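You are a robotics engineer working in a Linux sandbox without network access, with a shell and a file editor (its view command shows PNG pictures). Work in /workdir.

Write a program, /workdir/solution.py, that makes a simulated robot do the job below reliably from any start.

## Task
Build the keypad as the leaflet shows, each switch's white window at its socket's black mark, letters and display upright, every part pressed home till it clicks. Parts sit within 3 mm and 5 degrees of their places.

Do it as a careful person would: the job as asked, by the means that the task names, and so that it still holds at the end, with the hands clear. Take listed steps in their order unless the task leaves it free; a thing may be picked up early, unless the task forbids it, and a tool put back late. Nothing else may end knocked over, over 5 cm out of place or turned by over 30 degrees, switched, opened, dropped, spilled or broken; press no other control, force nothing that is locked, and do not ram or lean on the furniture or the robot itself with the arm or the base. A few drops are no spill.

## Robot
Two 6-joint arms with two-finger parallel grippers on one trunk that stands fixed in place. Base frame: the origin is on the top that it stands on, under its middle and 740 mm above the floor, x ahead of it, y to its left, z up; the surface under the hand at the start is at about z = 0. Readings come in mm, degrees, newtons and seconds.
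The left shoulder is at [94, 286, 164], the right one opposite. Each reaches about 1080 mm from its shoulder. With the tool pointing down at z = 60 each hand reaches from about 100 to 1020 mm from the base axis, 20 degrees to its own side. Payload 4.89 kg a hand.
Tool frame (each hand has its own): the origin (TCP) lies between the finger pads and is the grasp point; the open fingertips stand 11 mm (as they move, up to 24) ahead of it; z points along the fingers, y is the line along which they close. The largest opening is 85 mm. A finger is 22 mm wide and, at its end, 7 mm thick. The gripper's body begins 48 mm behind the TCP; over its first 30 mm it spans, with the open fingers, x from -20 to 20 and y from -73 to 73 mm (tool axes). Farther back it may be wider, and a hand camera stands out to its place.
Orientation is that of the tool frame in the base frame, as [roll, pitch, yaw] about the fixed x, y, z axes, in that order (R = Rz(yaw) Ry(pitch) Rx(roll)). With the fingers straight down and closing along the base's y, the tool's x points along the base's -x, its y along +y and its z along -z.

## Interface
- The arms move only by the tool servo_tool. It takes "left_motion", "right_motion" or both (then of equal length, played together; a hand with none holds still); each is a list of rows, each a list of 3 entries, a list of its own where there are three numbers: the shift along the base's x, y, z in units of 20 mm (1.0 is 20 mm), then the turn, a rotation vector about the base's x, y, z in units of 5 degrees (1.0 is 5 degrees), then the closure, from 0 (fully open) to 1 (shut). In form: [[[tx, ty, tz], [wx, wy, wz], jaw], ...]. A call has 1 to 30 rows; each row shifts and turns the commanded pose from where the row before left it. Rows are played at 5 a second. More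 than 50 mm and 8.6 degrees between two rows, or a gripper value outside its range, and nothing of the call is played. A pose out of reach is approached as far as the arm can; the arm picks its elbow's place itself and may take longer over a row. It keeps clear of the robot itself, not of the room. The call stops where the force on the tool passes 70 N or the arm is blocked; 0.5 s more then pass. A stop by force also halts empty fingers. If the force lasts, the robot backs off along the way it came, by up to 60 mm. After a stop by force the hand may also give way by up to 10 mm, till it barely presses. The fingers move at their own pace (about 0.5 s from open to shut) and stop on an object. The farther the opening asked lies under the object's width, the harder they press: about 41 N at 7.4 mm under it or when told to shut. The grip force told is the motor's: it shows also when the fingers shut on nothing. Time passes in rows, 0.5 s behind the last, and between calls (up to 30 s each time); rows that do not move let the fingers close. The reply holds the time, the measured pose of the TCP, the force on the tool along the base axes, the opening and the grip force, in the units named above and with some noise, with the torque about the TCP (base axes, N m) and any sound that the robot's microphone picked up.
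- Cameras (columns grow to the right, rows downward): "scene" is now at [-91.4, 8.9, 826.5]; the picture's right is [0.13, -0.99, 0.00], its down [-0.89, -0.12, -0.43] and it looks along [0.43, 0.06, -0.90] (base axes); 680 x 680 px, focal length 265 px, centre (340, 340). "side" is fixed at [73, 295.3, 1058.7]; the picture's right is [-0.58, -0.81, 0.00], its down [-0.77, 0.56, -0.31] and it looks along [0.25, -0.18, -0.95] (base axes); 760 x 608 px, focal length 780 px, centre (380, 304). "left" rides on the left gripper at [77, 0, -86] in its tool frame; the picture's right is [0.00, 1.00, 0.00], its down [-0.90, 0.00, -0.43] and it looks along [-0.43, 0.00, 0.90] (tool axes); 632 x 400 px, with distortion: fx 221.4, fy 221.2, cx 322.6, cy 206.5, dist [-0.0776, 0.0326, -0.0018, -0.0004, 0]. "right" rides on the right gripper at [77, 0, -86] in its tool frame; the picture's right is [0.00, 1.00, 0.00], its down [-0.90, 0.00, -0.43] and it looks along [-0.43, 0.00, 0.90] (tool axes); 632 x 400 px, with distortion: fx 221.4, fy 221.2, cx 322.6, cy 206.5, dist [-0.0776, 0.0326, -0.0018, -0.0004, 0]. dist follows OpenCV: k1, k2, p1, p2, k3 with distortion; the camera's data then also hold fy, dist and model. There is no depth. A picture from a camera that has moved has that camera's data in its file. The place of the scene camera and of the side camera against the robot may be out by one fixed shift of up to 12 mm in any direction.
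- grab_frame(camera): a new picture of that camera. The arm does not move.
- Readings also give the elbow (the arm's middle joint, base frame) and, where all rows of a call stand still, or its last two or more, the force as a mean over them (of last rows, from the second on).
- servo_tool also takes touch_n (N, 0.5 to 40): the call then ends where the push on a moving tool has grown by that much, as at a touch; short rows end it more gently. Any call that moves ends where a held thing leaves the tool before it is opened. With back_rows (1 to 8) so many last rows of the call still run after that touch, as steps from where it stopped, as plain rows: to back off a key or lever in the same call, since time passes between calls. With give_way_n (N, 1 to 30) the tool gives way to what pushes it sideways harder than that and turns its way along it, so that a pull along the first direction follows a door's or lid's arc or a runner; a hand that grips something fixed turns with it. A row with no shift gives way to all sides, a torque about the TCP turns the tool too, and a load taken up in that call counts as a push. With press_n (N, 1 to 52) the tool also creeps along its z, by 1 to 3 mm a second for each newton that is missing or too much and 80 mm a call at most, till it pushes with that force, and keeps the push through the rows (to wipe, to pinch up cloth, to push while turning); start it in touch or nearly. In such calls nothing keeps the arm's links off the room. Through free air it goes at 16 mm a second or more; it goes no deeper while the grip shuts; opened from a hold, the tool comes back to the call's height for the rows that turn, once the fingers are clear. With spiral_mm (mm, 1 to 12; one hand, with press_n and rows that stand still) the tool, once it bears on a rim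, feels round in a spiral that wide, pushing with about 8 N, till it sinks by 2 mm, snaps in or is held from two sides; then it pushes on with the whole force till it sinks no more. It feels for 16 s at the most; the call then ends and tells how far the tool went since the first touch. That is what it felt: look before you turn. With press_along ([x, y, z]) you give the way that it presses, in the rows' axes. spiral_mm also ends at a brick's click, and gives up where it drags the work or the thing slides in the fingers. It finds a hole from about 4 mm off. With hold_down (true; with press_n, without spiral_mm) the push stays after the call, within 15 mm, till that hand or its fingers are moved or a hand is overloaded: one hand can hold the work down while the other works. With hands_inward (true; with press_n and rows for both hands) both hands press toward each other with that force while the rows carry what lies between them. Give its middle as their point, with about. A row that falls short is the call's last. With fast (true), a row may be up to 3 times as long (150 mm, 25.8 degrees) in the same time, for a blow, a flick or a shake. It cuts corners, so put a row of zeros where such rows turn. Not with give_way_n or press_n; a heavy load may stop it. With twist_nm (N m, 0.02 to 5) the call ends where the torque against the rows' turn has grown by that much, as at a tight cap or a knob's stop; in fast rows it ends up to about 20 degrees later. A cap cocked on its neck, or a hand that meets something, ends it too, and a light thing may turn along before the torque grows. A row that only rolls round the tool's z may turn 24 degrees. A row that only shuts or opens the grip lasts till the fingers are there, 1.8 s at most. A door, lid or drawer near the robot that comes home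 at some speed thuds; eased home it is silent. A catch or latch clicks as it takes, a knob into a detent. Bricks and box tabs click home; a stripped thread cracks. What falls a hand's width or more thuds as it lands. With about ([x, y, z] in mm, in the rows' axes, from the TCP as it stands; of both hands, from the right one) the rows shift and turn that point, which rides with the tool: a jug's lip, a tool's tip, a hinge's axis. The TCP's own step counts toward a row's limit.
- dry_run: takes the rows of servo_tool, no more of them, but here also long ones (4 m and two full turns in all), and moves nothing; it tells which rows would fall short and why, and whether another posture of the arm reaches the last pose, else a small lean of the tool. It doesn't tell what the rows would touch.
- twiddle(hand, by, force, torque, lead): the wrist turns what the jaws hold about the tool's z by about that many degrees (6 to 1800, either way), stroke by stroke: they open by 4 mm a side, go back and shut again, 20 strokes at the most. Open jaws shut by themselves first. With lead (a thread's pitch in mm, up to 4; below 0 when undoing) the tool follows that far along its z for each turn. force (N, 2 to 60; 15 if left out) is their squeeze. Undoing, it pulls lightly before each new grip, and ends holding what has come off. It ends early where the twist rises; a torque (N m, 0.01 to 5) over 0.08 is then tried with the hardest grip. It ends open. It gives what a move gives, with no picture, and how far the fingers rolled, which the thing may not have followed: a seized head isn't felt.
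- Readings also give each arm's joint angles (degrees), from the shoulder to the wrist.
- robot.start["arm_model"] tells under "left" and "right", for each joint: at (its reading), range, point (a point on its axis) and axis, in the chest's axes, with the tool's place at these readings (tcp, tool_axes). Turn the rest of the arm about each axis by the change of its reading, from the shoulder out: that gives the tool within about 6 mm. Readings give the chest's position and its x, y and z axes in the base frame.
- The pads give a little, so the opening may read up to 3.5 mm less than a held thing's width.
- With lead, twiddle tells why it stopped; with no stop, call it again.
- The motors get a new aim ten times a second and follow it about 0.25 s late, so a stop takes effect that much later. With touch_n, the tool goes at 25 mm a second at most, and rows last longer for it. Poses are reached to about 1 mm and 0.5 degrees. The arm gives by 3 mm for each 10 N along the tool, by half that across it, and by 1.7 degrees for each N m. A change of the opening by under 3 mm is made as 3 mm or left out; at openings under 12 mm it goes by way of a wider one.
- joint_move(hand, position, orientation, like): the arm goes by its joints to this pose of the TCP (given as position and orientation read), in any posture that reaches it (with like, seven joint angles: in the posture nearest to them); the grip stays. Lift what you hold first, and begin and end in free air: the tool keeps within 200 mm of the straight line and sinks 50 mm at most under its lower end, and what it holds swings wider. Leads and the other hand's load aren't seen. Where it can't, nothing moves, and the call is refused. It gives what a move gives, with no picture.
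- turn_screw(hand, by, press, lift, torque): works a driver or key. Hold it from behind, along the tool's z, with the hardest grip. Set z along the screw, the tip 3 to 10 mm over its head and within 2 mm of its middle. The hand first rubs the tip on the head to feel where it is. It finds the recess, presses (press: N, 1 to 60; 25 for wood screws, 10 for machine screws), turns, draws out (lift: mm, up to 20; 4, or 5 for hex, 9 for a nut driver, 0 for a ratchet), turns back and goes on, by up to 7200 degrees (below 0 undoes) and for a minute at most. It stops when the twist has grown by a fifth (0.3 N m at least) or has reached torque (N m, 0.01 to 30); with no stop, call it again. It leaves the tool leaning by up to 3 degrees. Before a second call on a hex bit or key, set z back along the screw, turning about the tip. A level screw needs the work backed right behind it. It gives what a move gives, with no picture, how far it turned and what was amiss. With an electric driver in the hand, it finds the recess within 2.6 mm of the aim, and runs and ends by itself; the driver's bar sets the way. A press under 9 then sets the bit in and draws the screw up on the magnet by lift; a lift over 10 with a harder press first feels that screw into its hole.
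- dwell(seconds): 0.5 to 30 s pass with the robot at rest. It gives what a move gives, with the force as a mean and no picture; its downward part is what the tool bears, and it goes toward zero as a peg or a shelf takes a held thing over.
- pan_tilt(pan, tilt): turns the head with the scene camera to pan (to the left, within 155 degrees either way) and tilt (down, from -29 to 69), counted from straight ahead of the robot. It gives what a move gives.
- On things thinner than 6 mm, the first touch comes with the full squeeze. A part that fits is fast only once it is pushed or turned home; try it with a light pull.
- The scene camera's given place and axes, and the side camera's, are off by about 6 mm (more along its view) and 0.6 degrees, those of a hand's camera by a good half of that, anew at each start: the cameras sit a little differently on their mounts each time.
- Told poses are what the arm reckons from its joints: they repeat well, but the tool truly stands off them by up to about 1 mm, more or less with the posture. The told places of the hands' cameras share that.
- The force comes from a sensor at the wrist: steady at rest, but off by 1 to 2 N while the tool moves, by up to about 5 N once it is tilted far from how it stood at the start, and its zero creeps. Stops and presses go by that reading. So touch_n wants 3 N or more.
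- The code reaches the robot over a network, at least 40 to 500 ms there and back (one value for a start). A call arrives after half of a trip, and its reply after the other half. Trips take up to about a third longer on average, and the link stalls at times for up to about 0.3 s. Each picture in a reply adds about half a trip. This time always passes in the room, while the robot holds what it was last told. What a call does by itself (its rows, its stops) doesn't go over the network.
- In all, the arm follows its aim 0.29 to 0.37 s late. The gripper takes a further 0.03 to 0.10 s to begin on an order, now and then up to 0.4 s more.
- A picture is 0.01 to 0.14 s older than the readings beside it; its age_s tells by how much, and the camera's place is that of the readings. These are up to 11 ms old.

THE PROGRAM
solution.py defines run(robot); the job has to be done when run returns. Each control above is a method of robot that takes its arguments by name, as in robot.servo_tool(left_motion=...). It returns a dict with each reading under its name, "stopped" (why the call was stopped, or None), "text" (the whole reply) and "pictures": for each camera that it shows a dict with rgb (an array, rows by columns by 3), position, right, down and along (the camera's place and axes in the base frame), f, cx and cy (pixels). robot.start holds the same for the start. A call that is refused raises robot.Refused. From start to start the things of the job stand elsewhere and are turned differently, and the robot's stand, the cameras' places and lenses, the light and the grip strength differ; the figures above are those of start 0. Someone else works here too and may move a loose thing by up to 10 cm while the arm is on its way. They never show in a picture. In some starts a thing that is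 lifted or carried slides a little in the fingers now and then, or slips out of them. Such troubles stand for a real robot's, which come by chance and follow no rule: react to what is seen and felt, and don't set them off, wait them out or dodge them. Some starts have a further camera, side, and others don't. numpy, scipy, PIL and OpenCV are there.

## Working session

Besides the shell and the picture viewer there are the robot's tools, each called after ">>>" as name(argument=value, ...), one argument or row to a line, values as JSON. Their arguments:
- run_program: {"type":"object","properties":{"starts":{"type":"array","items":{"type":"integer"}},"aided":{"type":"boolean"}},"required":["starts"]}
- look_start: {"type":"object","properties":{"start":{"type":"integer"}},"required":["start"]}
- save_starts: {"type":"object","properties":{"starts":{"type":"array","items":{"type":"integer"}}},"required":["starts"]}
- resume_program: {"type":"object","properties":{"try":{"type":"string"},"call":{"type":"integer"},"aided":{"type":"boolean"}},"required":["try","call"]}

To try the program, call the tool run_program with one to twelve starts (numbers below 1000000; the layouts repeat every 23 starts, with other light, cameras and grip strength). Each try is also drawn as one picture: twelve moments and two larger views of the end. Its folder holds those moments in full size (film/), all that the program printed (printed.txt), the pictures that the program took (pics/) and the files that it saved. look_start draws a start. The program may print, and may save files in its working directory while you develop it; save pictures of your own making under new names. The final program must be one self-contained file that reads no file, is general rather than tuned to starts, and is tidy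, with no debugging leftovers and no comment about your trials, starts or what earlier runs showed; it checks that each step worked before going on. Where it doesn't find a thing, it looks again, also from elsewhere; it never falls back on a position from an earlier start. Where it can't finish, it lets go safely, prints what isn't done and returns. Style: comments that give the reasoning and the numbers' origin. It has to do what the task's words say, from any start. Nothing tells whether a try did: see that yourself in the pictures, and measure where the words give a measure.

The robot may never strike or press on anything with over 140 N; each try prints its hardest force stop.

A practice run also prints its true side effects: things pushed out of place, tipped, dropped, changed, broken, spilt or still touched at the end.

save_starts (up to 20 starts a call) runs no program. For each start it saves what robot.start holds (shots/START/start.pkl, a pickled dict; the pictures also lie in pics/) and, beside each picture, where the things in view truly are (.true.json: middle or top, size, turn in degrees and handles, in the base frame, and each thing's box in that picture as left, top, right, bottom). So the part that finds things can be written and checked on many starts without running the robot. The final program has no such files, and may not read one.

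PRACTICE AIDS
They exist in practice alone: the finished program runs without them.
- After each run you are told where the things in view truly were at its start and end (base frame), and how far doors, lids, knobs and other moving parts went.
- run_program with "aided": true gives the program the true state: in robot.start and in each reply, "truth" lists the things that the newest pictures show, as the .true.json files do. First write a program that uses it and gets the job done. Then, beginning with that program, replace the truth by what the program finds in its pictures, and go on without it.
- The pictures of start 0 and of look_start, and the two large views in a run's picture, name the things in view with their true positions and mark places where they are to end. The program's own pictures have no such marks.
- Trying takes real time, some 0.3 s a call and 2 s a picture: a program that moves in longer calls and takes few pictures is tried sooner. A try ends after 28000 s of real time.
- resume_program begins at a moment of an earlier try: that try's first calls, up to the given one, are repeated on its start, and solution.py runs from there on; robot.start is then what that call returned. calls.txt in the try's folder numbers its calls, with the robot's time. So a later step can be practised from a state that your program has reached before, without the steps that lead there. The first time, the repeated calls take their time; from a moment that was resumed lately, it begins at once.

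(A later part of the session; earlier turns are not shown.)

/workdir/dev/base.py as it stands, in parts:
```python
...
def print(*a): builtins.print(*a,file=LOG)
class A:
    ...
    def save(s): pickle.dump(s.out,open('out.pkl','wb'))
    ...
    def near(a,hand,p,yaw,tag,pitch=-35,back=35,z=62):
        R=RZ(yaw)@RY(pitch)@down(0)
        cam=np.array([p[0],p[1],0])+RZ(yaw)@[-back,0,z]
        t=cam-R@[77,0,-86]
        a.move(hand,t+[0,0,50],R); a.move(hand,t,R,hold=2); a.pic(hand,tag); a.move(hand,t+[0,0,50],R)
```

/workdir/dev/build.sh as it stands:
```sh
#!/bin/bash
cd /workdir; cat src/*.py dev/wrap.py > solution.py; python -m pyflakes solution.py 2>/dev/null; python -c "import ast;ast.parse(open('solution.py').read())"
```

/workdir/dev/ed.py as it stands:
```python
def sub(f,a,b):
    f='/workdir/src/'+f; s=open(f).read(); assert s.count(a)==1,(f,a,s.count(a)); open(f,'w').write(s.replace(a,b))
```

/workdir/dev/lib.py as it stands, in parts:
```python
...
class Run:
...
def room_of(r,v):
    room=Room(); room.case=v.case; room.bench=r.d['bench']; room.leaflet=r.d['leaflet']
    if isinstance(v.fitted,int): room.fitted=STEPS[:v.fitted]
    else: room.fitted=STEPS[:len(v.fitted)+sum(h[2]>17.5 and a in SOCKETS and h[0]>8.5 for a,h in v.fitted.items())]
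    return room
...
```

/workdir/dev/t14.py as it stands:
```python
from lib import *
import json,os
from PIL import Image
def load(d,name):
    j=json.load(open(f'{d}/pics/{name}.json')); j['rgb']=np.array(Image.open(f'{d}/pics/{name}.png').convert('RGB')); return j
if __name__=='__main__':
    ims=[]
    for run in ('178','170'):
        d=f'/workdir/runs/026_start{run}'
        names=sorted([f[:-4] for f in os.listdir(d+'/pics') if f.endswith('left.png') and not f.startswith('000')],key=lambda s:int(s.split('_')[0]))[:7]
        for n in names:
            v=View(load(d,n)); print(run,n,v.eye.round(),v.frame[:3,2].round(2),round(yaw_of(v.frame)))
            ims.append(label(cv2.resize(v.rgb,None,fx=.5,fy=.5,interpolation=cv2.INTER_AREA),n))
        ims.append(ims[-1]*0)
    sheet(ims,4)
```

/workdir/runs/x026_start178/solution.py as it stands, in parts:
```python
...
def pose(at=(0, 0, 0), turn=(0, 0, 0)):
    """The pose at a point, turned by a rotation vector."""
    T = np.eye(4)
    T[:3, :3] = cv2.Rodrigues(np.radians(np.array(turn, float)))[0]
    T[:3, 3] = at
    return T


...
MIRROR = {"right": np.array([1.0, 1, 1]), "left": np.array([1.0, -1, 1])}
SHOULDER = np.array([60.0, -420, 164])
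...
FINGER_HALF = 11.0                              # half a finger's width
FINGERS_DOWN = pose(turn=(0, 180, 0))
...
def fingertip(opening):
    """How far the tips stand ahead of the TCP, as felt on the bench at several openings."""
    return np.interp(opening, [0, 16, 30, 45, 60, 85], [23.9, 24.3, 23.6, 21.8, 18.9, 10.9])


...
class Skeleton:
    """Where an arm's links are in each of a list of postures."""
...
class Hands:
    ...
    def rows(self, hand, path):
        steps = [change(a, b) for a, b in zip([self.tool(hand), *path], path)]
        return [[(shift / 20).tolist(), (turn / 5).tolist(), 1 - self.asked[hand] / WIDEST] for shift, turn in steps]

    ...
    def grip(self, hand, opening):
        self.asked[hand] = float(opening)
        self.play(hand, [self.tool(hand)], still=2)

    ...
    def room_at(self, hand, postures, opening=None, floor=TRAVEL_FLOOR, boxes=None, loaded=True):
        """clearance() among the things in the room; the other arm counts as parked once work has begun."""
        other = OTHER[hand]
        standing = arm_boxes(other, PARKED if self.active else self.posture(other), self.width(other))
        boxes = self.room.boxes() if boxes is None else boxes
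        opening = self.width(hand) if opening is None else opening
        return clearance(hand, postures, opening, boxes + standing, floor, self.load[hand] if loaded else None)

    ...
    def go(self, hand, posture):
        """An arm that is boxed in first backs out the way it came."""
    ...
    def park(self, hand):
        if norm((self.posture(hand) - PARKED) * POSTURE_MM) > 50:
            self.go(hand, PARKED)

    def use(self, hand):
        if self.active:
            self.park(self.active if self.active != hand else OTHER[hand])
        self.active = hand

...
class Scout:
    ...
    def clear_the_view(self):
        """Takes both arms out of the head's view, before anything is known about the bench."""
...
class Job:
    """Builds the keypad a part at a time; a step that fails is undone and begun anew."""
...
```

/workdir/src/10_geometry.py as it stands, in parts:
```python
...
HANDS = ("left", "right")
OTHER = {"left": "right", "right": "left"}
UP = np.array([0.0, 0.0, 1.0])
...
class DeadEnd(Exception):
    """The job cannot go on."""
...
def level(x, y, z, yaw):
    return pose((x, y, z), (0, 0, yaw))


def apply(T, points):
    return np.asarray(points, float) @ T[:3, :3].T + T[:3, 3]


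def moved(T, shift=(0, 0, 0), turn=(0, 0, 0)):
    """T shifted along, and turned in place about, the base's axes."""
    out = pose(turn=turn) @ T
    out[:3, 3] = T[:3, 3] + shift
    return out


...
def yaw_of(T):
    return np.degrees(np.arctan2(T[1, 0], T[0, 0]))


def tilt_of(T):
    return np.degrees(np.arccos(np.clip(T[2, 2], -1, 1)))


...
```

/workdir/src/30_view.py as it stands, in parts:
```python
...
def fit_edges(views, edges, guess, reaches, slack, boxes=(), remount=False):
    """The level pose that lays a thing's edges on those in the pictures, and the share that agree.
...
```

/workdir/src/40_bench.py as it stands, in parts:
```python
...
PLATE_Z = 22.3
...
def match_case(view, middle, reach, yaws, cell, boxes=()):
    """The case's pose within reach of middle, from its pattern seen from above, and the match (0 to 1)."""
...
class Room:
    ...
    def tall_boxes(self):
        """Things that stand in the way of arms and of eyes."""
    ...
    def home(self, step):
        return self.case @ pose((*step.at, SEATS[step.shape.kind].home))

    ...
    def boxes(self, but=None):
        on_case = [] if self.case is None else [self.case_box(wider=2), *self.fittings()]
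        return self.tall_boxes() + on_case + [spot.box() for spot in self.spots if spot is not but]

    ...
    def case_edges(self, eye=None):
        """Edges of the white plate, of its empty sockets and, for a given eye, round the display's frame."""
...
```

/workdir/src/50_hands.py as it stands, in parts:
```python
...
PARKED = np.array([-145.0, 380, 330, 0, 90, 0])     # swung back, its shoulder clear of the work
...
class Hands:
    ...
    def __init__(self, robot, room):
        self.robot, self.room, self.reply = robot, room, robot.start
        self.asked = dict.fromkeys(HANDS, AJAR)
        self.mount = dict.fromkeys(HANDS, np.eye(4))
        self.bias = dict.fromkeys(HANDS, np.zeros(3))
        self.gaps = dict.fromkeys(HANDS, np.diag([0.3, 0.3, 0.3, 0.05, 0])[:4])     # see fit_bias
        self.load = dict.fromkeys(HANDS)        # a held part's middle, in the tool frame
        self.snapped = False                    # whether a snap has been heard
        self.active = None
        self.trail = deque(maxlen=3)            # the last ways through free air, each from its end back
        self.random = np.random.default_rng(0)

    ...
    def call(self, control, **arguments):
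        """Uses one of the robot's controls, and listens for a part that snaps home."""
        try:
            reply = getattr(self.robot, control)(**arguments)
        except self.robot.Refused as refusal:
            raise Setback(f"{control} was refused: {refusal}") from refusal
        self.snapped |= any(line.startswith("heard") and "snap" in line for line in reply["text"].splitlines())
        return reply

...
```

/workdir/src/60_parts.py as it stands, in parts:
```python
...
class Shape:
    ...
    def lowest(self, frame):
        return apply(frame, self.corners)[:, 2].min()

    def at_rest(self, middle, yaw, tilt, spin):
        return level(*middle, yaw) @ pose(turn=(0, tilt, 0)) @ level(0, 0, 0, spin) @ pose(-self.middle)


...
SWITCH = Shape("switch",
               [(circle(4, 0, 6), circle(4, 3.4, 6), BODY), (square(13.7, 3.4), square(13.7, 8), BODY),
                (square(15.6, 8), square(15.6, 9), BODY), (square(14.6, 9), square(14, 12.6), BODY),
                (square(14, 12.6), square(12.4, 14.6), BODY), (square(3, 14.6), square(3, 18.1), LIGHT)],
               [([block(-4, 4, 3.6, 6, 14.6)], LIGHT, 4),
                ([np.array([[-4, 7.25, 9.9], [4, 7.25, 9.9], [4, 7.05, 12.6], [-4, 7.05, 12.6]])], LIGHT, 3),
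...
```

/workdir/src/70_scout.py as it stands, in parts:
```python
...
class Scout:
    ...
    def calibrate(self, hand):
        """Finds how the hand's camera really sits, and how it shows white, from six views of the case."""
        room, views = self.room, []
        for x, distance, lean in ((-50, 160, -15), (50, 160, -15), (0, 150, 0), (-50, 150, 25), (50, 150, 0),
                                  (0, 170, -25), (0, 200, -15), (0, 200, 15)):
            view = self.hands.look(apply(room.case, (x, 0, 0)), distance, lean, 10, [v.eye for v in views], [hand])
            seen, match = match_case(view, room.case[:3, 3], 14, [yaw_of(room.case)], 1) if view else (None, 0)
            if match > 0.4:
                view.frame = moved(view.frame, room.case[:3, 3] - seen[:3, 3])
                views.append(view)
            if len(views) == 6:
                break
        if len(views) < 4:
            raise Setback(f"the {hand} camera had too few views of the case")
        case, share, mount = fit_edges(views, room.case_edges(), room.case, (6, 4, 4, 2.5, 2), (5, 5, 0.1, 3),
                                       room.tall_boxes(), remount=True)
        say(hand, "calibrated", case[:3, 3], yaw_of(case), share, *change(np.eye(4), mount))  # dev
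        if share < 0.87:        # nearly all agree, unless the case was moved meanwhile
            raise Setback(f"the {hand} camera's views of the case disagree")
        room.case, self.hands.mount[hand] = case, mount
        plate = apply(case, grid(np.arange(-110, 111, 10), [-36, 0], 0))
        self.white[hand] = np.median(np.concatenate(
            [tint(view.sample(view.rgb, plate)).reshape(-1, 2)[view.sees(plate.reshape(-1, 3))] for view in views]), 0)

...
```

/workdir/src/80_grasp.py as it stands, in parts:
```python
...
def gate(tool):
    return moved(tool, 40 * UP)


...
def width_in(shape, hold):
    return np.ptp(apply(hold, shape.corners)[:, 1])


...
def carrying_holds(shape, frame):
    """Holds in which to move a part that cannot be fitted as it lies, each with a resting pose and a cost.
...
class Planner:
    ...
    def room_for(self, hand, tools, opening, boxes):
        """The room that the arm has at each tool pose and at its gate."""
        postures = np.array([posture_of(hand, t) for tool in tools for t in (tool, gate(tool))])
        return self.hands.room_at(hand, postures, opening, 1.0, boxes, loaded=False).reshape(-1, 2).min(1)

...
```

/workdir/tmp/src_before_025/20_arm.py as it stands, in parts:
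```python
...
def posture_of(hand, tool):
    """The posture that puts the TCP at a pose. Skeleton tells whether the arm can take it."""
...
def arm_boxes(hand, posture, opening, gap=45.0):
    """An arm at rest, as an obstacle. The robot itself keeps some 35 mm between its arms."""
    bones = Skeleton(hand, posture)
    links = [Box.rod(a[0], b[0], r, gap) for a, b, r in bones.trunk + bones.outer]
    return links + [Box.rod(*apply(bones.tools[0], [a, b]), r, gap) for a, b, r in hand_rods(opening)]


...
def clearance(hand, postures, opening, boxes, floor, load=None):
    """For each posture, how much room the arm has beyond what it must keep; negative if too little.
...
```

View /workdir/tmp/a.png

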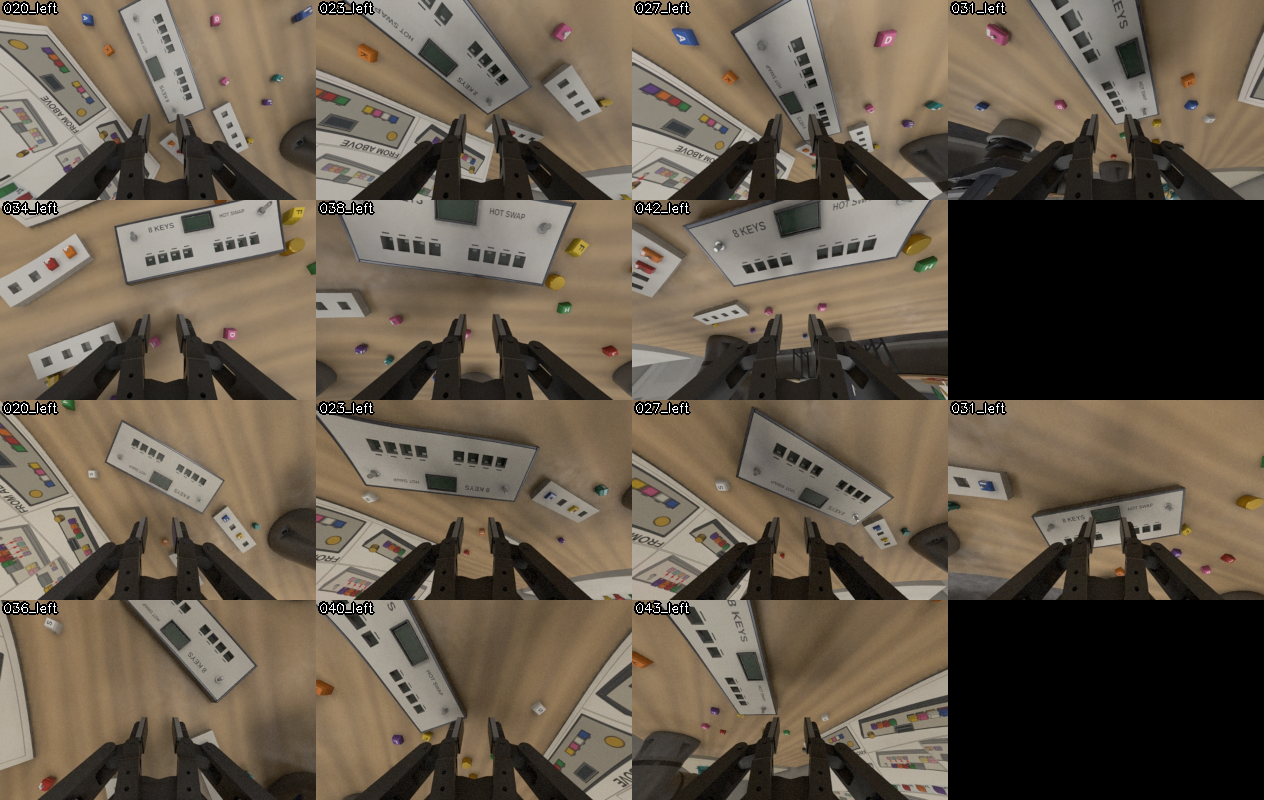

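```bash
cd /workdir/dev; cat > t15.py <<'EOF'
from lib import *
import re,sys
from t14 import load
import os
def calib(room,views):
    out=[]
    for view in views:
        view.frame=view.told.copy()
        seen,match=match_case(view,room.case[:3,3],14,[yaw_of(room.case)],1)
        if match>.4: view.frame=moved(view.frame,room.case[:3,3]-seen[:3,3]); out.append(view)
    rough=np.array([v.eye-v.told[:3,3] for v in out])
    case,share,mount=fit_edges(out,room.case_edges(),room.case,(6,4,4,2.5,2),(5,5,.1,3),room.tall_boxes(),remount=True)
    sh=np.array([v.eye-(v.told@mount)[:3,3] for v in out])
    return case,share,mount,sh,rough
for d in sorted(glob.glob('/workdir/runs/02[56]_*')):
    if not os.path.exists(d+'/views.pkl'): continue
    r=Run(os.path.basename(d)); idx=[]
    for l in open(d+'/log.txt'):
        if l.startswith('   case'): idx=[]
        m=re.match(r'  pic (\d+)',l)
        if m: idx.append(int(m[1]))
        if 'calibrated' in l:
            vs=[r[i] for i in idx]; room=room_of(r,vs[0])
            case,share,mount,sh,rough=calib(room,vs)
            print(d[-8:],l[0],len(sh),round(share,2),'max shift',norm(sh,axis=1).max().round(2),'rough',norm(rough,axis=1).max().round(1),mount[:3,3].round(1))
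        if l.startswith('=='): break
EOF
time python t15.py
```

```text
start147 l 6 0.99 max shift 0.35 rough 9.1 [ 2.6 -1.6  5.6]
start147 r 6 0.98 max shift 0.58 rough 6.7 [-2.5  0.   0.4]
start148 l 6 1.0 max shift 0.4 rough 1.4 [-0.2  0.5  3.9]
start148 r 6 0.99 max shift 0.76 rough 5.4 [ 1.1  3.5 -4.5]
start149 l 6 0.99 max shift 0.33 rough 7.3 [2.9 0.5 2.8]
start149 r 6 0.98 max shift 0.44 rough 2.2 [ 0.6  0.  -3.1]
start150 l 6 0.99 max shift 0.33 rough 8.6 [-1.7 -1.9 10.3]
start150 r 6 0.99 max shift 1.07 rough 2.0 [ 0.5  0.5 -0.7]
start151 l 6 1.0 max shift 0.38 rough 2.2 [-0.1  0.3 -2.1]
start151 r 6 1.0 max shift 0.42 rough 3.6 [-1.5 -0.1  3. ]
start152 l 6 1.0 max shift 0.54 rough 4.0 [ 0.8 -1.7  1.9]
start152 r 6 0.99 max shift 0.43 rough 7.1 [-2.1  0.6 -2.8]
start153 l 6 0.99 max shift 0.54 rough 2.2 [ 1.  -0.6  1.3]
start153 r 6 0.99 max shift 1.08 rough 5.4 [-1.6  0.6 -2.3]
start154 l 6 1.0 max shift 0.47 rough 5.7 [ 0.9 -2.6 -4.4]
start154 r 6 0.99 max shift 0.54 rough 6.3 [ 2.9  1.7 -0.9]
start155 l 6 0.98 max shift 0.49 rough 7.3 [-1.4 -2.2 -5.1]
start155 r 6 0.99 max shift 0.84 rough 8.6 [ 0.1 -4.2  1.7]
start156 l 6 0.99 max shift 0.4 rough 3.2 [-0.7  1.4 -0.2]
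start156 r 6 0.99 max shift 0.42 rough 8.2 [ 0.7 -2.3 -4. ]
start157 l 6 1.0 max shift 0.42 rough 4.0 [-1.4 -1.6 -3.2]
start157 r 6 1.0 max shift 0.6 rough 7.1 [-1.7 -0.5  9.4]
start161 l 6 0.99 max shift 0.58 rough 2.2 [-0.4  0.3 -1.1]
start161 r 6 0.99 max shift 0.82 rough 4.1 [1.3 1.5 7.4]
start162 l 6 0.99 max shift 0.61 rough 6.0 [ 1.   2.2 -2.2]
start162 r 6 1.0 max shift 0.33 rough 7.6 [1.  2.9 6.7]
start163 l 6 0.98 max shift 0.2 rough 6.3 [5.  1.  1.2]
start163 r 6 0.99 max shift 0.43 rough 9.5 [ 1.2 -2.1 -8. ]
start165 l 6 1.0 max shift 0.24 rough 8.1 [0.5 2.7 1.7]
start165 r 6 1.0 max shift 0.48 rough 5.4 [-2.1 -1.3  1.1]
start170 l 6 0.99 max shift 76.67 rough 87.9 [ 4.5 -3.3 -7.5]
start170 r 6 0.99 max shift 0.56 rough 8.5 [1.6 4.8 0.4]
start171 l 6 0.99 max shift 0.45 rough 6.3 [ 0.4 -0.6 -6.5]
start171 r 6 1.0 max shift 0.35 rough 6.1 [-0.7  0.3  5.9]
start172 l 6 0.99 max shift 0.4 rough 6.4 [ 2.8  0.4 -2.3]
start172 r 6 0.99 max shift 0.56 rough 12.0 [0.2 4.5 3.1]
start173 l 6 1.0 max shift 0.41 rough 13.0 [ 4.5  3.8 -3.4]
start173 r 6 1.0 max shift 0.29 rough 8.9 [ 2.3 -2.6 -7.5]
start175 l 6 0.99 max shift 0.28 rough 11.3 [ 0.2 -1.8 -4.3]
start175 r 6 1.0 max shift 0.58 rough 8.1 [ -1.8  -0.4 -10.5]
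start176 l 6 0.99 max shift 0.59 rough 7.8 [-1.6 -2.7 -2.5]
start176 r 6 0.98 max shift 0.58 rough 10.0 [-2.7  3.7  0.9]
start177 l 6 0.99 max shift 0.4 rough 5.7 [-1.3 -1.4 -4.3]
start177 r 6 0.99 max shift 0.64 rough 6.1 [-1.5  3.3  0.9]
start184 l 6 1.0 max shift 0.26 rough 7.3 [ 3.1  0.3 -4.6]
start184 r 6 1.0 max shift 0.55 rough 6.1 [-0.9 -1.6 -6.5]
real	5m47.431s
user	4m12.531s
sys	0m1.402s
```

```bash
cd /workdir/dev; cat t8.py t12.py t11.py; grep -v "^  pic" ../runs/026_start165/log.txt | grep -A8 "== the teal" | head -24 | cut -c1-200
```

```text
from lib import *
import time
r=Run('023_start127'); v=r[172]; room=room_of(r,v); room.doubt=4
class FR: pass
fr=FR(); T=v.tool
fr.start={'right_position':T[:3,3],'right_orientation':Rotation.from_matrix(T[:3,:3]).as_euler('xyz',degrees=True),'left_grip_width':30,'right_grip_width':30}
P0=Skeleton('left',PARKED).tools[0]
fr.start.update(left_position=P0[:3,3],left_orientation=Rotation.from_matrix(P0[:3,:3]).as_euler('xyz',degrees=True))
h=Hands(fr,room); h.active='right'; P=Planner(h)
def show(name,step,F,n=2):
    sp=Spot(step.colour,apply(F,step.shape.middle),step.shape); sp.frame=F; t=time.time(); out=[]
    for g in itertools.islice(P.grasps(sp,step),n):
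        tool=F@inv(g.hold); m=apply(g.hold,step.shape.middle)
        out.append(f"{g.hand[0]} lean {180-tilt_of(tool):.0f} w{g.width:.1f} aside {m[0]:.0f} depth {fingertip(g.width)-m[2]:.1f} ->{None if g.rest is None else round(tilt_of(g.rest))}")
    print(name,out,'%.1fs'%(time.time()-t))
def lying(shape,x,y,yaw,tilt,spin=0):
    F=shape.at_rest((x,y,0),yaw,tilt,spin); return moved(F,-shape.lowest(F)*UP)
if __name__=='__main__':
    W=STEPS[10]
    for d in (4,-2,-5):
        room.doubt=d; show(f'leaflet {d}',W,lying(W.shape,403,-271,171,180))
    room.doubt=4
    for st in (W,STEPS[8],STEPS[17],STEPS[0]):
        for tilt in st.shape.tilts[1:]:
            for spin in ((0,90) if st.shape is DISPLAY else (0,)):
                show(f'{st.shape.kind} {tilt} {spin}',st,lying(st.shape,420,-480,40,tilt,spin))
    H=room.home(W)
    for spin in (0,90,180): show(f'own place {spin}',W,H@level(0,0,1,spin))
    room.fitted=STEPS[:3]
    show('diamond',STEPS[3],SWITCH.at_rest(apply(room.case,(62,-19,4)),yaw_of(room.case)+90,88,45))
    show('head',STEPS[3],SWITCH.at_rest(apply(room.case,(62,-19,2.3)),yaw_of(room.case)+90,180,0))
    for spin in (0,90,180): show(f'own place {spin}',STEPS[3],room.home(STEPS[3])@level(0,0,1.2,spin))
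"""grasps available for a standing part near the right arm's base"""
from t8 import *
room.case=level(400,100,PLATE_Z,0); room.leaflet=level(520,300,0,0); room.fitted=[]
st=STEPS[int(sys.argv[1])]
P.resting_poses=lambda *a:[1]
for rr in (90,100,110,125,140):
    out=[]
    for ang in (-60,0,35,70,110):
        F=lying(st.shape,60+rr*np.cos(np.radians(ang)),-420+rr*np.sin(np.radians(ang)),41,0)
        sp=Spot(st.colour,apply(F,st.shape.middle),st.shape); sp.frame=F
        gs=list(itertools.islice(P.grasps(sp,st),25))
        rooms=[P.room_for(g.hand,[F@inv(g.hold)],g.width+9,room.boxes())[0]+0 for g in gs]
        own=[h.room_at(g.hand,[posture_of(g.hand,F@inv(g.hold))],g.width+9,-50,[],False)[0] for g in gs]
        out.append(f"{sum(g.hand=='right' for g in gs):2d}r{sum(g.hand=='left' for g in gs):2d}l {max(own,default=0):4.0f}")
    print(rr,' | '.join(out))
"""replay note() on the views of a try, print the spots near a place"""
from lib import *
name,upto,x,y=sys.argv[1],int(sys.argv[2]),float(sys.argv[3]),float(sys.argv[4])
r=Run(name); L=open(r.dir+'/log.txt').read().splitlines()
# views that were noted: not calibration, not holds
skip=set()
for k,l in enumerate(L):
    if l.startswith('  pic') and k+1<len(L) and L[k+1].strip().startswith(('hold','case','after','find case','not at home')): skip.add(int(l.split()[1]))
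cal=[k for k,l in enumerate(L) if 'calibrated' in l]
for k in cal: skip|={int(l.split()[1]) for l in L[k-6:k] if l.startswith('  pic')}
room=room_of(r,r[upto]); room.doubt=4
sc=Scout.__new__(Scout); sc.room=room; sc.white=r.d['white']
for i in range(1,upto+1):
    if i in skip or not r.d['views'][i]['hand']: continue
    v=r[i]; room.case=v.case; room.fitted=STEPS[:v.fitted]
    seen=sc.note(v)
    out=[f"{s.colour}{'*' if s in seen else ''} {s.place.round()} {round(yaw_of(s.frame)) if s.colour=='tray' else round(s.size)}" for s in room.spots if norm(s.place[:2]-[x,y])<(110 if s.colour=='tray' else 45)]
    if out!=globals().get('last'): print(i,out)
    last=out
print([ (t['name'],t['centre'],t.get('yaw')) for t in r.d['views'][upto]['truth'] if norm(np.array(t['centre'][:2])-[x,y])<110])
== the teal switch t 986.0
    dry run: 6 left hand would fall short: row 6 (row 6: the arm would meet the robot's body; short by 3.0 mm and 6.0 degrees; no clear posture reaches the last pose from here; it does with the tool t
    dry run: 8 left hand would fall short: row 8 (row 8: the arm would meet the robot's body; short by 3.0 mm and 0.0 degrees; no clear posture reaches the last pose from here; it does with the tool t
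  seen teal switch [100.4 323.9   5.9] yaw 152.37 tilt 77.07 un 0.07 lead 0.44 size 16.26
SETBACK the fingers have no room round it
== the teal switch t 1028.8
  seen teal switch [100.2 323.4   5.8] yaw 156.84 tilt 77.67 un 0.06 lead 0.54 size 16.27
SETBACK the fingers have no room round it
== the teal switch t 1064.9
  seen teal switch [100.  323.7   5.6] yaw 158.27 tilt 76.91 un 0.07 lead 0.31 size 16.25
SETBACK the fingers have no room round it
== the teal switch t 1099.4
  seen teal switch [100.2 323.6   6. ] yaw 154.44 tilt 78.11 un 0.08 lead 0.38 size 16.2
SETBACK the fingers have no room round it
== the teal switch t 1135.2
  seen teal switch [100.1 323.7   5.8] yaw 154.29 tilt 76.16 un 0.06 lead 0.5 size 16.16
SETBACK the fingers have no room round it
== the teal switch t 1173.4
  seen teal switch [100.4 323.6   5.7] yaw 150.27 tilt 77.07 un 0.06 lead 0.49 size 16.18
SETBACK the fingers have no room round it
== the teal switch t 1209.1
  seen teal switch [100.5 323.6   5.7] yaw 150.16 tilt 77.96 un 0.06 lead 0.62 size 16.16
SETBACK the fingers have no room round it
== the teal switch t 1244.9
```

```bash
cd /workdir/dev; python - <<'EOF'
from ed import sub
sub('70_scout.py','''        if share < 0.87:        # nearly all agree, unless the case was moved meanwhile
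''','''        # Unless the case was moved meanwhile, nearly all edges agree and no picture is off by much over 1 mm.
        if share < 0.87 or max(norm(view.eye - (view.told @ mount)[:3, 3]) for view in views) > 2:
''')
sub('50_hands.py','''        """Uses one of the robot's controls, and listens for a part that snaps home."""
''','''        """Uses one of the robot's controls, and listens for a part that snaps home."""
        if self.reply["time_s"] > self.time_allowed:
            self.time_allowed += 200        # enough to let go and withdraw
            raise DeadEnd("the job is taking far too long")
''')
sub('50_hands.py','''        self.active = None
''','''        self.active = None
        self.time_allowed = 4500.0              # seconds; the job takes about 2000
''')
EOF
cat > t16.py <<'EOF'
from t8 import *
room.case=level(400,100,PLATE_Z,0); room.leaflet=level(620,-300,0,0); room.fitted=[]
F=SWITCH.at_rest((93,327,0),153,77,0); F=moved(F,-SWITCH.lowest(F)*UP); print(apply(F,SWITCH.middle))
opts=list(carrying_holds(SWITCH,F)); print(len(opts))
for hand in HANDS:
    res=[]
    for hold,rest,cost in opts:
        tool=F@inv(hold); w=width_in(SWITCH,hold)
        p=[posture_of(hand,tool),posture_of(hand,gate(tool))]
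        own=clearance(hand,p,w+9,[],-50); oth=clearance(hand,p,w+9,arm_boxes(OTHER[hand],PARKED,30),-50); al=P.room_for(hand,[tool],w+9,room.boxes())[0]
        res.append((al,*own,*oth,cost,180-tilt_of(tool),apply(hold,SWITCH.middle)[0],w,*p[0]))
    res=np.array(res); print(hand); print(res[np.argsort(-res[:,0])[:6]].round(1))
EOF
python t16.py; ls; grep -rl probes *.py
```

```text
[ 93.   327.     7.96]
1608
left
[[ -2.1  -2.1   1.5  -2.1   1.5 652.9  39.    0.   19.   41.3 230.9  27.7  34.8 108.7 155.2]
 [ -3.5  -3.5   1.5  -3.5   1.5 652.9  39.   -0.   19.   41.3 230.9  27.7  34.8 108.7 -24.8]
 [ -4.2  -4.2   0.2  -4.2   0.2 655.4  50.    4.   19.   44.9 268.   26.3  46.7 110.4 161.8]
 [ -4.2  -4.2   0.2  -4.2   0.2 655.4  50.   -4.   19.   44.9 268.   26.3  46.7 110.4 -18.2]
 [ -4.6  -4.6  -0.2  -4.6  -0.2 649.1  50.   -4.   19.   44.9 267.6  25.9  46.7 110.4 -18.2]
 [ -4.6  -4.6  -0.2  -4.6  -0.2 649.1  50.    4.   19.   44.9 267.6  25.9  46.7 110.4 161.8]]
right
[[-17.9  52.8  92.8 -17.9 -15.2 706.8  27.   -8.   19.   71.  613.8  28.5 -22.1  74.2 -33.9]
 [-21.5  52.8  92.8 -21.5 -18.7 706.   27.   -8.   18.2  68.8 632.8  28.5 -16.6  68.4 -51. ]
 [-22.4  52.8  92.8 -22.4 -19.6 648.7  27.   -4.   19.   71.3 618.   28.5 -22.2  74.2 -33.6]
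 [-22.5  52.8  92.8 -22.5 -19.7 706.3  27.   -8.   18.5  73.8 604.5  28.5 -25.7  81.4 -17.2]
 [-24.1  53.   93.  -24.1 -20.5 652.9  39.   -0.   19.   68.7 577.7  27.7 -32.1  66.5 147.5]
 [-24.1  53.   93.  -24.1 -20.5 652.9  39.    0.   19.   68.7 577.7  27.7 -32.1  66.5 -32.5]]
b1.py
b2.py
b3.py
b4.py
b5.py
b6.py
b7.py
b8.py
base.py
bench.py
build.sh
cam.py
case0.py
case1.py
case1L.py
col0.py
col1.py
colr.py
crops.py
dbg.py
e1.py
e2.py
e3.py
e4.py
e5.py
e6.py
e7.py
e8.py
ed.py
exp_drop.py
exp_grip.py
fail0.py
fit0.py
hue0.py
j.py
kin.py
kin0.py
leaf.py
leaf1.py
leaf2.py
let0.py
lib.py
mkset.py
plan0.py
pushes.py
reach0.py
sheet.py
slid.py
sumlog.py
surv0.py
t1.py
t10.py
t11.py
t12.py
t13.py
t14.py
t15.py
t16.py
t2.py
t3.py
t4.py
t5.py
t6.py
t7.py
t8.py
t9.py
top.py
tried.py
truth.py
w2.py
w3.py
w4.py
wire.py
wrap.py
x.py
col0.py
col1.py
e7.py
```

```bash
cd /workdir/dev; cat e7.py | head -50; cat col1.py | head -40; grep -h "dry run" ../runs/02[56]*/log.txt | sed 's/[0-9.]\+/N/g' | cut -c1-150 | sort | uniq -c | sort -rn | head; grep -h "dry run" ../runs/02[56]*/log.txt | sed 's/.*\] \[/[/' | tr -d '[]' | sort -n | tr '\n' ' '
```

```text
import time
def jrows(a,h,qs):
    p0,R0=a.cmd[h]; rows=[]
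    for q in qs:
        p,R=fk(h,q); rows.append([list((p-p0)/20),list(Rot.from_matrix(R@R0.T).as_rotvec(degrees=True)/5),a.jaw[h]]); p0,R0=p,R
    return rows
def jgo(a,h,q):
    q0=ik(h,*a.cmd[h],lim=False); n=int(np.abs(q-q0).max()/2.5)+1
    a.play(h,jrows(a,h,np.linspace(q0,q,n+1)[1:]))
def run(robot):
    a=A(robot); h='left'; a.jaw[h]=1-22/85
    a.move(h,[278,105,150],down(83)); a.grip(h,85); a.move(h,[400,450,300],down(0))
    h='right'
    C=np.array([287.35,21.23,21.7]); Rc=RZ(-97.03); R=down(82.97)
    a.move(h,[400,-400,200],down(0)); a.move(h,[539,-290,150],down(27))
    P=(539,-240); a.grip(h,30); a.move(h,[*P,120],down(27)); a.move(h,[*P,60],down(27),hold=1)
    a.settle(h,[*P,27],down(27),tries=2); a.grip(h,0); a.pic(h,'held'); g=a.pose(h)[0]
    a.move(h,[*P,70],down(27)); a.move(h,[400,-300,100],down(27)); a.move(h,[330,-100,100],down(60))
    S=C+Rc@[-81.15,-19,0]+[0,0,g[2]+6.8]
    a.move(h,S+[0,0,45],R); a.move(h,S+[0,0,22],R,hold=1); a.pic(h,'over')
    a.settle(h,S+Rc@[0,.5,8],R,tol=.3,tries=3)
    a.rel(h,[0,0,-11],n=11,touch_n=5); a.brief(h,'touch',S,Rc)
    for k in range(9):
        F=np.array(a.last[h+'_ft_force'])
        a.rel(h,[.15*F[0],.15*F[1],-2],hold=2); a.brief(h,' push',S,Rc)
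        if 'snap' in a.last['text']: break
    a.pic(h,'in'); a.rel(h,[0,0,2*k+2],hold=2); a.brief(h,'relax',S,Rc)
    if k==8:
        for k in range(5): a.rel(h,[0,0,1.5],hold=2); a.brief(h,' pull',S,Rc)
    a.grip(h,26); a.rel(h,[0,0,60],n=2,hold=1); a.pic(h,'done'); a.grip(h,85)
    # the left hand seen from the right one
    a.move(h,[300,-200,200],down(0)); a.move(h,[280,-120,170],RX(90)@down(0))
    for yaw,w in ((0,85),(90,85),(90,28),(170,28),(0,28)):
        a.grip('left',w); a.move('left',[290,110,60],down(yaw),hold=1); a.pic(h,'hand %d %d'%(yaw,w))
    a.move('left',[400,450,300],down(0)); a.move(h,[300,-200,200],down(0))
    jgo(a,'left',np.array([-80,0,100,100,90,0.])); a.grip(h,30)
    q0=np.array([0,10,110,120,90,0.]); jgo(a,h,q0)
    rng=np.random.default_rng(0); probes=[]; t0=time.time()
    while len(probes)<420:
        near=len(probes)<300
        r=rng.uniform(80,230) if near else rng.uniform(40,170); b=np.radians(rng.uniform(-60,110) if near else rng.uniform(-90,90))
        p=np.array([r*np.cos(b),r*np.sin(b),rng.uniform(25,60)])+([60,-420,0] if near else [0,0,0])
        t=rng.choice([0,15,30,45,55]); R=RZ(rng.uniform(0,360))@RY(t*rng.choice([-1,1]))@down(0)
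        q=ik(h,p,R)
        if q is None: continue
        qs=q0+(q-q0)*np.r_[.2,.4,.5,.6,np.linspace(.65,1,15)][:,None]
        d=robot.dry_run(right_motion=jrows(a,h,qs)); probes.append((qs,{k:v for k,v in d.items() if k!='pictures'}))
    print(time.time()-t0); pickle.dump(probes,open('probes.pkl','wb'))
    a.save()
from lib import *
import kin,pickle,re,time
P=pickle.load(open('runs/013_start0/probes.pkl','rb'))
def T(q,h='right'):
    p,R=kin.fk(h,q); A=np.eye(4); A[:3,:3]=R; A[:3,3]=p; return A
q=P[6][0][-1]
for h in HANDS: print(np.abs(Skeleton(h,posture_of(h,T(q,h))).tools[0]-T(q,h)).max())
ok=[[],[]];bad=[[],[]]; t=time.time()
for i,(qs,d) in enumerate(P):
    m=re.search(r'\(row (\d+):',d['text']); k=int(m[1])-1 if m else len(qs)
    C=np.array([posture_of('right',T(q)) for q in qs]); c=np.array([clearance('right',C,30,[],-500),clearance('right',C,30,MAST,-500)])
    j=int(i>=300)
    if k: ok[j].append(c[j,:k].min())
    if m:
        bad[j].append(c[1,k])
        if c[1,k]>3: print(i,C[k].round(),c[:,k].round(),T(qs[k])[:3,3].round(),d['text'][d['text'].find('(row'):][:80])
print(time.time()-t)
for j in (0,1): print('ok',np.percentile(ok[j],[0,5,10,25,50]),'bad',np.percentile(bad[j],[10,50,75,90,95,100]))
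     24     dry run: N left hand would fall short: row N (row N: the arm would meet the robot's body; short by N mm and N degrees; no clear posture reaches th
     15     dry run: N right hand would fall short: row N, N (row N: the arm would meet the robot's body; short by N mm and N degrees; another posture of the 
     11     dry run: N right hand would fall short: row N (row N: the arm would meet the robot's body; short by N mm and N degrees; no clear posture reaches t
      9     dry run: N right hand would fall short: row N (row N: the arm would meet the robot's body; short by N mm and N degrees; another posture of the arm
      6     dry run: N left hand would fall short: row N, N (row N: the arm would meet the robot's body; short by N mm and N degrees; no clear posture reaches
      3     dry run: N left hand would fall short: row N, N, N (row N: the arm would meet the robot's body; short by N mm and N degrees; no clear posture reac
      3     dry run: N left hand would fall short: row N, N, N (row N: the arm would meet the robot's body; short by N mm and N degrees; another posture of th
      2     dry run: N right hand would fall short: row N, N, N (row N: the arm would meet the robot's body; short by N mm and N degrees; another posture of t
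      2     dry run: N left hand would fall short: row N, N (row N: the arm would meet the robot's body; short by N mm and N degrees; another posture of the a
      2     dry run: N left hand would fall short: row N (row N: the arm would meet the robot's body; short by N mm and N degrees; another posture of the arm 
0.2 0.2 2.4 2.4 2.6 2.6 2.7 2.7 3. 3. 3.9 3.9 3.9 3.9 4.2 4.2 5.1 5.1 5.8 6. 6. 6. 6. 6.2 6.2 6.4 6.4 6.4 6.4 6.5 6.6 6.6 6.6 6.6 6.9 6.9 6.9 6.9 7. 7. 7. 7. 7.3 7.3 7.5 7.5 7.5 7.5 7.9 7.9 8.8 8.8 8.9 8.9 9.4 9.4 9.5 9.5 10.2 10.2 10.3 10.3 11.3 11.3 11.4 11.4 12.6 12.6 12.8 12.8 13. 13.1 14.8 15.9 16.6 16.8 18.3 23.6 
```

```bash
cd /workdir; cat > dev/exp_near.py <<'EOF'

import re
def run(robot):
    job = Job(robot); h = job.hands; job.scout.clear_the_view(); rng = np.random.default_rng(1); out = []
    base = SHOULDER * MIRROR['left'] * [1, 1, 0]
    for hand, count in (('left', 420), ('right', 160)):
        h.use(hand); start = np.array([0, 330, 390, 0, 90, 0.]); h.go(hand, start); h.asked[hand] = 27.; h.grip(hand, 27)
        n = 0
        while n < count:
            bearing = rng.uniform(-110, 60); lean = rng.choice([0, 14, 20, 27, 33, 39, 45, 50, 56]); az = rng.uniform(-50, 50); spin = rng.choice([0, 180])
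            u = level(0, 0, 0, bearing)[:3, 0]
            R = level(0, 0, 0, bearing + az) @ pose(turn=(0, lean, 0)) @ level(0, 0, 0, spin) @ FINGERS_DOWN
            z = 2 + FINGER_HALF * np.sin(np.radians(lean))
            radii = np.r_[150, 135, np.arange(126, 69, -3.)]
            tools = [pose(base + r * u + z * UP) @ R @ pose((0, 0, -fingertip(27))) for r in radii]
            p = posture_of(hand, tools[0])
            if not Skeleton(hand, p).possible[0] or h.room_at(hand, [p], 27, -5, [], False)[0] < -12: continue
            hi = p.copy(); hi[2] = 200; hi[1] = max(hi[1], 300)
            path = list(Skeleton(hand, np.linspace(start, hi, 6)[1:]).tools) + list(Skeleton(hand, np.linspace(hi, p, 4)[1:-1]).tools) + tools
            text = robot.dry_run(**{hand + '_motion': h.rows(hand, path)})['text']
            out.append(dict(hand=hand, bearing=bearing, lean=lean, az=az, spin=spin, radii=radii, tools=tools, first=len(path) - len(tools), text=text)); n += 1
        h.park(hand)
    _pickle.dump(out, open('near.pkl', 'wb'))
EOF
cat src/*.py dev/exp_near.py > solution.py
```

```text
(no output)
```

>>> run_program(
  starts=[0],
  aided=true,
)

```text
start 0: the program ran to its end; ended at 243 s after 600 calls; force stops 0; side effects: none; picture: runs/027_start0/film.png
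truly, at the start (base frame, mm): keypad case middle [287.0, 22.0, 18.0], turned -97.0 degrees; key switch middle [468.0, 333.0, 9.0], turned -165.0 degrees; key switch middle [247.0, 447.0, 9.0], turned -139.0 degrees; key switch middle [337.0, 383.0, 9.0], turned -139.0 degrees; key switch middle [374.0, 218.0, 15.0], turned -64.0 degrees; key switch middle [357.0, 465.0, 9.0], turned 24.0 degrees; score display middle [398.0, -28.0, 6.0], turned 128.0 degrees; tall keycap middle [376.0, -368.0, 6.0], turned 51.0 degrees; tall keycap middle [93.0, -243.0, 6.0], turned -40.0 degrees; tall keycap middle [189.0, 7.0, 6.0], turned 138.0 degrees; tall keycap middle [304.0, -260.0, 6.0], turned 76.0 degrees; tall keycap middle [539.0, -240.0, 6.0], turned -153.0 degrees; tall keycap middle [304.0, -300.0, 6.0], turned 132.0 degrees; tall keycap middle [236.0, -279.0, 6.0], turned 11.0 degrees; tall keycap middle [103.0, -61.0, 6.0], turned -8.0 degrees; volume knob middle [416.0, 50.0, 8.0], turned 14.0 degrees
truly, at the end (base frame, mm): keypad case middle [287.0, 22.0, 18.0], turned -97.0 degrees; key switch middle [468.0, 333.0, 9.0], turned -165.0 degrees; key switch middle [247.0, 447.0, 9.0], turned -139.0 degrees; key switch middle [337.0, 383.0, 9.0], turned -139.0 degrees; key switch middle [374.0, 218.0, 15.0], turned -64.0 degrees; key switch middle [357.0, 465.0, 9.0], turned 24.0 degrees; score display middle [398.0, -28.0, 6.0], turned 128.0 degrees; tall keycap middle [376.0, -368.0, 6.0], turned 51.0 degrees; tall keycap middle [93.0, -243.0, 6.0], turned -40.0 degrees; tall keycap middle [189.0, 7.0, 6.0], turned 138.0 degrees; tall keycap middle [304.0, -260.0, 6.0], turned 76.0 degrees; tall keycap middle [539.0, -240.0, 6.0], turned -153.0 degrees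; tall keycap middle [304.0, -300.0, 6.0], turned 132.0 degrees; tall keycap middle [236.0, -279.0, 6.0], turned 11.0 degrees; tall keycap middle [103.0, -61.0, 6.0], turned -8.0 degrees; volume knob middle [416.0, 50.0, 8.0], turned 14.0 degrees
```

```bash
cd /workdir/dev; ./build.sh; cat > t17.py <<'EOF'
from lib import *
import re
P=pickle.load(open('/workdir/runs/027_start0/near.pkl','rb'))
rows=[]
for p in P:
    m=re.search(r'\(row (\d+):',p['text']); k=int(m[1])-1-p['first'] if m else len(p['radii'])
    if k<=0: rows.append((p['hand']=='left',p['lean'],p['az'],p['spin'],p['bearing'],np.nan,np.nan,np.nan)); continue
    post=[posture_of(p['hand'],t) for t in p['tools']]
    c=clearance(p['hand'],post,27,arm_boxes(OTHER[p['hand']],PARKED,30),-50)
    mine=p['radii'][np.argmax(c<0)-1] if c[0]>=0 else np.nan
    rows.append((p['hand']=='left',p['lean'],p['az'],p['spin'],p['bearing'],p['radii'][k-1],mine,c[k-1]))
R=np.array(rows,float); np.save('/workdir/tmp/near.npy',R)
for own in (1,0):
  for spin in (0,180):
    print('own' if own else 'other','spin',spin)
    for lean in np.unique(R[:,1]):
        s=R[(R[:,0]==own)&(R[:,1]==lean)&(R[:,3]==spin)]; ok=s[~np.isnan(s[:,5])]
        if len(ok): print(f"  lean {lean:3.0f} n {len(s):2d}/{len(ok):2d} true r min/med {ok[:,5].min():4.0f} {np.median(ok[:,5]):4.0f} | mine {np.nanmin(ok[:,6]):4.0f} {np.nanmedian(ok[:,6]):4.0f} | my room at limit {np.percentile(ok[:,7],[0,50,100]).round()}")
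o=R[(R[:,0]==1)&~np.isnan(R[:,5])]; print(o[np.argsort(o[:,5])[:14],1:].round())
EOF
python t17.py
```

```text
own spin 0
  lean  20 n 18/15 true r min/med  150  150 | mine  150  150 | my room at limit [-11.  -2.   4.]
  lean  27 n 40/39 true r min/med  117  117 | mine  123  135 | my room at limit [-27. -10.   8.]
  lean  33 n 24/24 true r min/med  102  102 | mine  111  117 | my room at limit [-27.  -9.   0.]
  lean  39 n 29/29 true r min/med   90  102 | mine  105  114 | my room at limit [-20. -10.   5.]
  lean  45 n 19/19 true r min/med   87   96 | mine  102  108 | my room at limit [-16.  -8.  -3.]
  lean  50 n 34/34 true r min/med   87   99 | mine  102  111 | my room at limit [-19.  -8.  -4.]
  lean  56 n 47/44 true r min/med   84   90 | mine  102  108 | my room at limit [-21. -12.  -6.]
own spin 180
  lean  20 n 20/13 true r min/med  150  150 | mine  135  150 | my room at limit [-1.  7. 11.]
  lean  27 n 35/35 true r min/med  108  117 | mine  108  117 | my room at limit [-11.   2.   8.]
  lean  33 n 34/34 true r min/med   90  100 | mine  105  110 | my room at limit [-16.  -6.   1.]
  lean  39 n 24/24 true r min/med   93   99 | mine  105  110 | my room at limit [-17.  -7.   0.]
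  lean  45 n 33/33 true r min/med   87   96 | mine  102  111 | my room at limit [-20.  -9.  -2.]
  lean  50 n 30/29 true r min/med   87   93 | mine  102  108 | my room at limit [-19.  -9.  -5.]
  lean  56 n 18/17 true r min/med   84   90 | mine  102  105 | my room at limit [-20. -11.  -4.]
other spin 0
  lean  14 n  2/ 2 true r min/med  135  135 | mine  nan  nan | my room at limit [-24. -24. -23.]
  lean  20 n  6/ 5 true r min/med  120  123 | mine  150  150 | my room at limit [-31. -29. -23.]
  lean  27 n 13/11 true r min/med  108  111 | mine  150  150 | my room at limit [-1000.   -29.   -17.]
  lean  33 n  9/ 8 true r min/med   96  110 | mine  135  150 | my room at limit [-39. -26. -22.]
  lean  39 n  9/ 7 true r min/med   93   96 | mine  126  135 | my room at limit [-35. -32. -26.]
  lean  45 n 11/10 true r min/med   87   93 | mine  126  135 | my room at limit [-39. -33. -28.]
  lean  50 n 13/10 true r min/med   87   93 | mine  126  135 | my room at limit [-40. -36. -29.]
  lean  56 n 11/10 true r min/med   84   90 | mine  123  126 | my room at limit [-38. -32. -28.]
other spin 180
  lean   0 n  3/ 2 true r min/med  135  142 | mine  nan  nan | my room at limit [-26. -16.  -6.]
  lean  14 n 10/10 true r min/med  102  117 | mine  150  150 | my room at limit [-41. -24.  -8.]
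  lean  20 n  7/ 7 true r min/med   96  102 | mine  135  135 | my room at limit [-34. -28. -18.]
  lean  27 n 16/12 true r min/med   96  108 | mine  135  135 | my room at limit [-34. -27. -17.]
  lean  33 n 16/15 true r min/med   96  102 | mine  126  135 | my room at limit [-36. -28. -22.]
  lean  39 n 11/ 8 true r min/med   90   99 | mine  135  135 | my room at limit [-41. -30. -25.]
  lean  45 n 11/ 5 true r min/med   90   96 | mine  126  135 | my room at limit [-37. -30. -28.]
  lean  50 n  5/ 4 true r min/med   96   99 | mine  135  135 | my room at limit [-32. -31. -24.]
  lean  56 n  7/ 7 true r min/med   87   90 | mine  126  135 | my room at limit [-43. -37. -31.]
[[ 56. -12.   0. -18.  84. 105. -18.]
 [ 56. -18.   0. -14.  84. 105. -20.]
 [ 56. -18. 180. -15.  84. 105. -20.]
 [ 56.  -8. 180. -11.  84. 102. -17.]
 [ 56. -13.   0. -17.  84. 105. -19.]
 [ 56.   8. 180. -81.  87. 102. -14.]
 [ 56. -15. 180.  -0.  87. 105. -16.]
 [ 56. -11.   0.  55.  87. 105. -15.]
 [ 45.  -7.   0.  42.  87. 105. -16.]
 [ 50.   8.   0. -29.  87. 105. -15.]
 [ 50.  -9. 180.  41.  87. 105. -16.]
 [ 50.  16. 180. -32.  87. 105. -17.]
 [ 56. -14.   0.  39.  87. 105. -16.]
 [ 56.  -1.   0. -77.  87. 102. -12.]]/workdir/dev/t17.py:18: RuntimeWarning: All-NaN slice encountered
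  if len(ok): print(f"  lean {lean:3.0f} n {len(s):2d}/{len(ok):2d} true r min/med {ok[:,5].min():4.0f} {np.median(ok[:,5]):4.0f} | mine {np.nanmin(ok[:,6]):4.0f} {np.nanmedian(ok[:,6]):4.0f} | my room at limit {np.percentile(ok[:,7],[0,50,100]).round()}")
```

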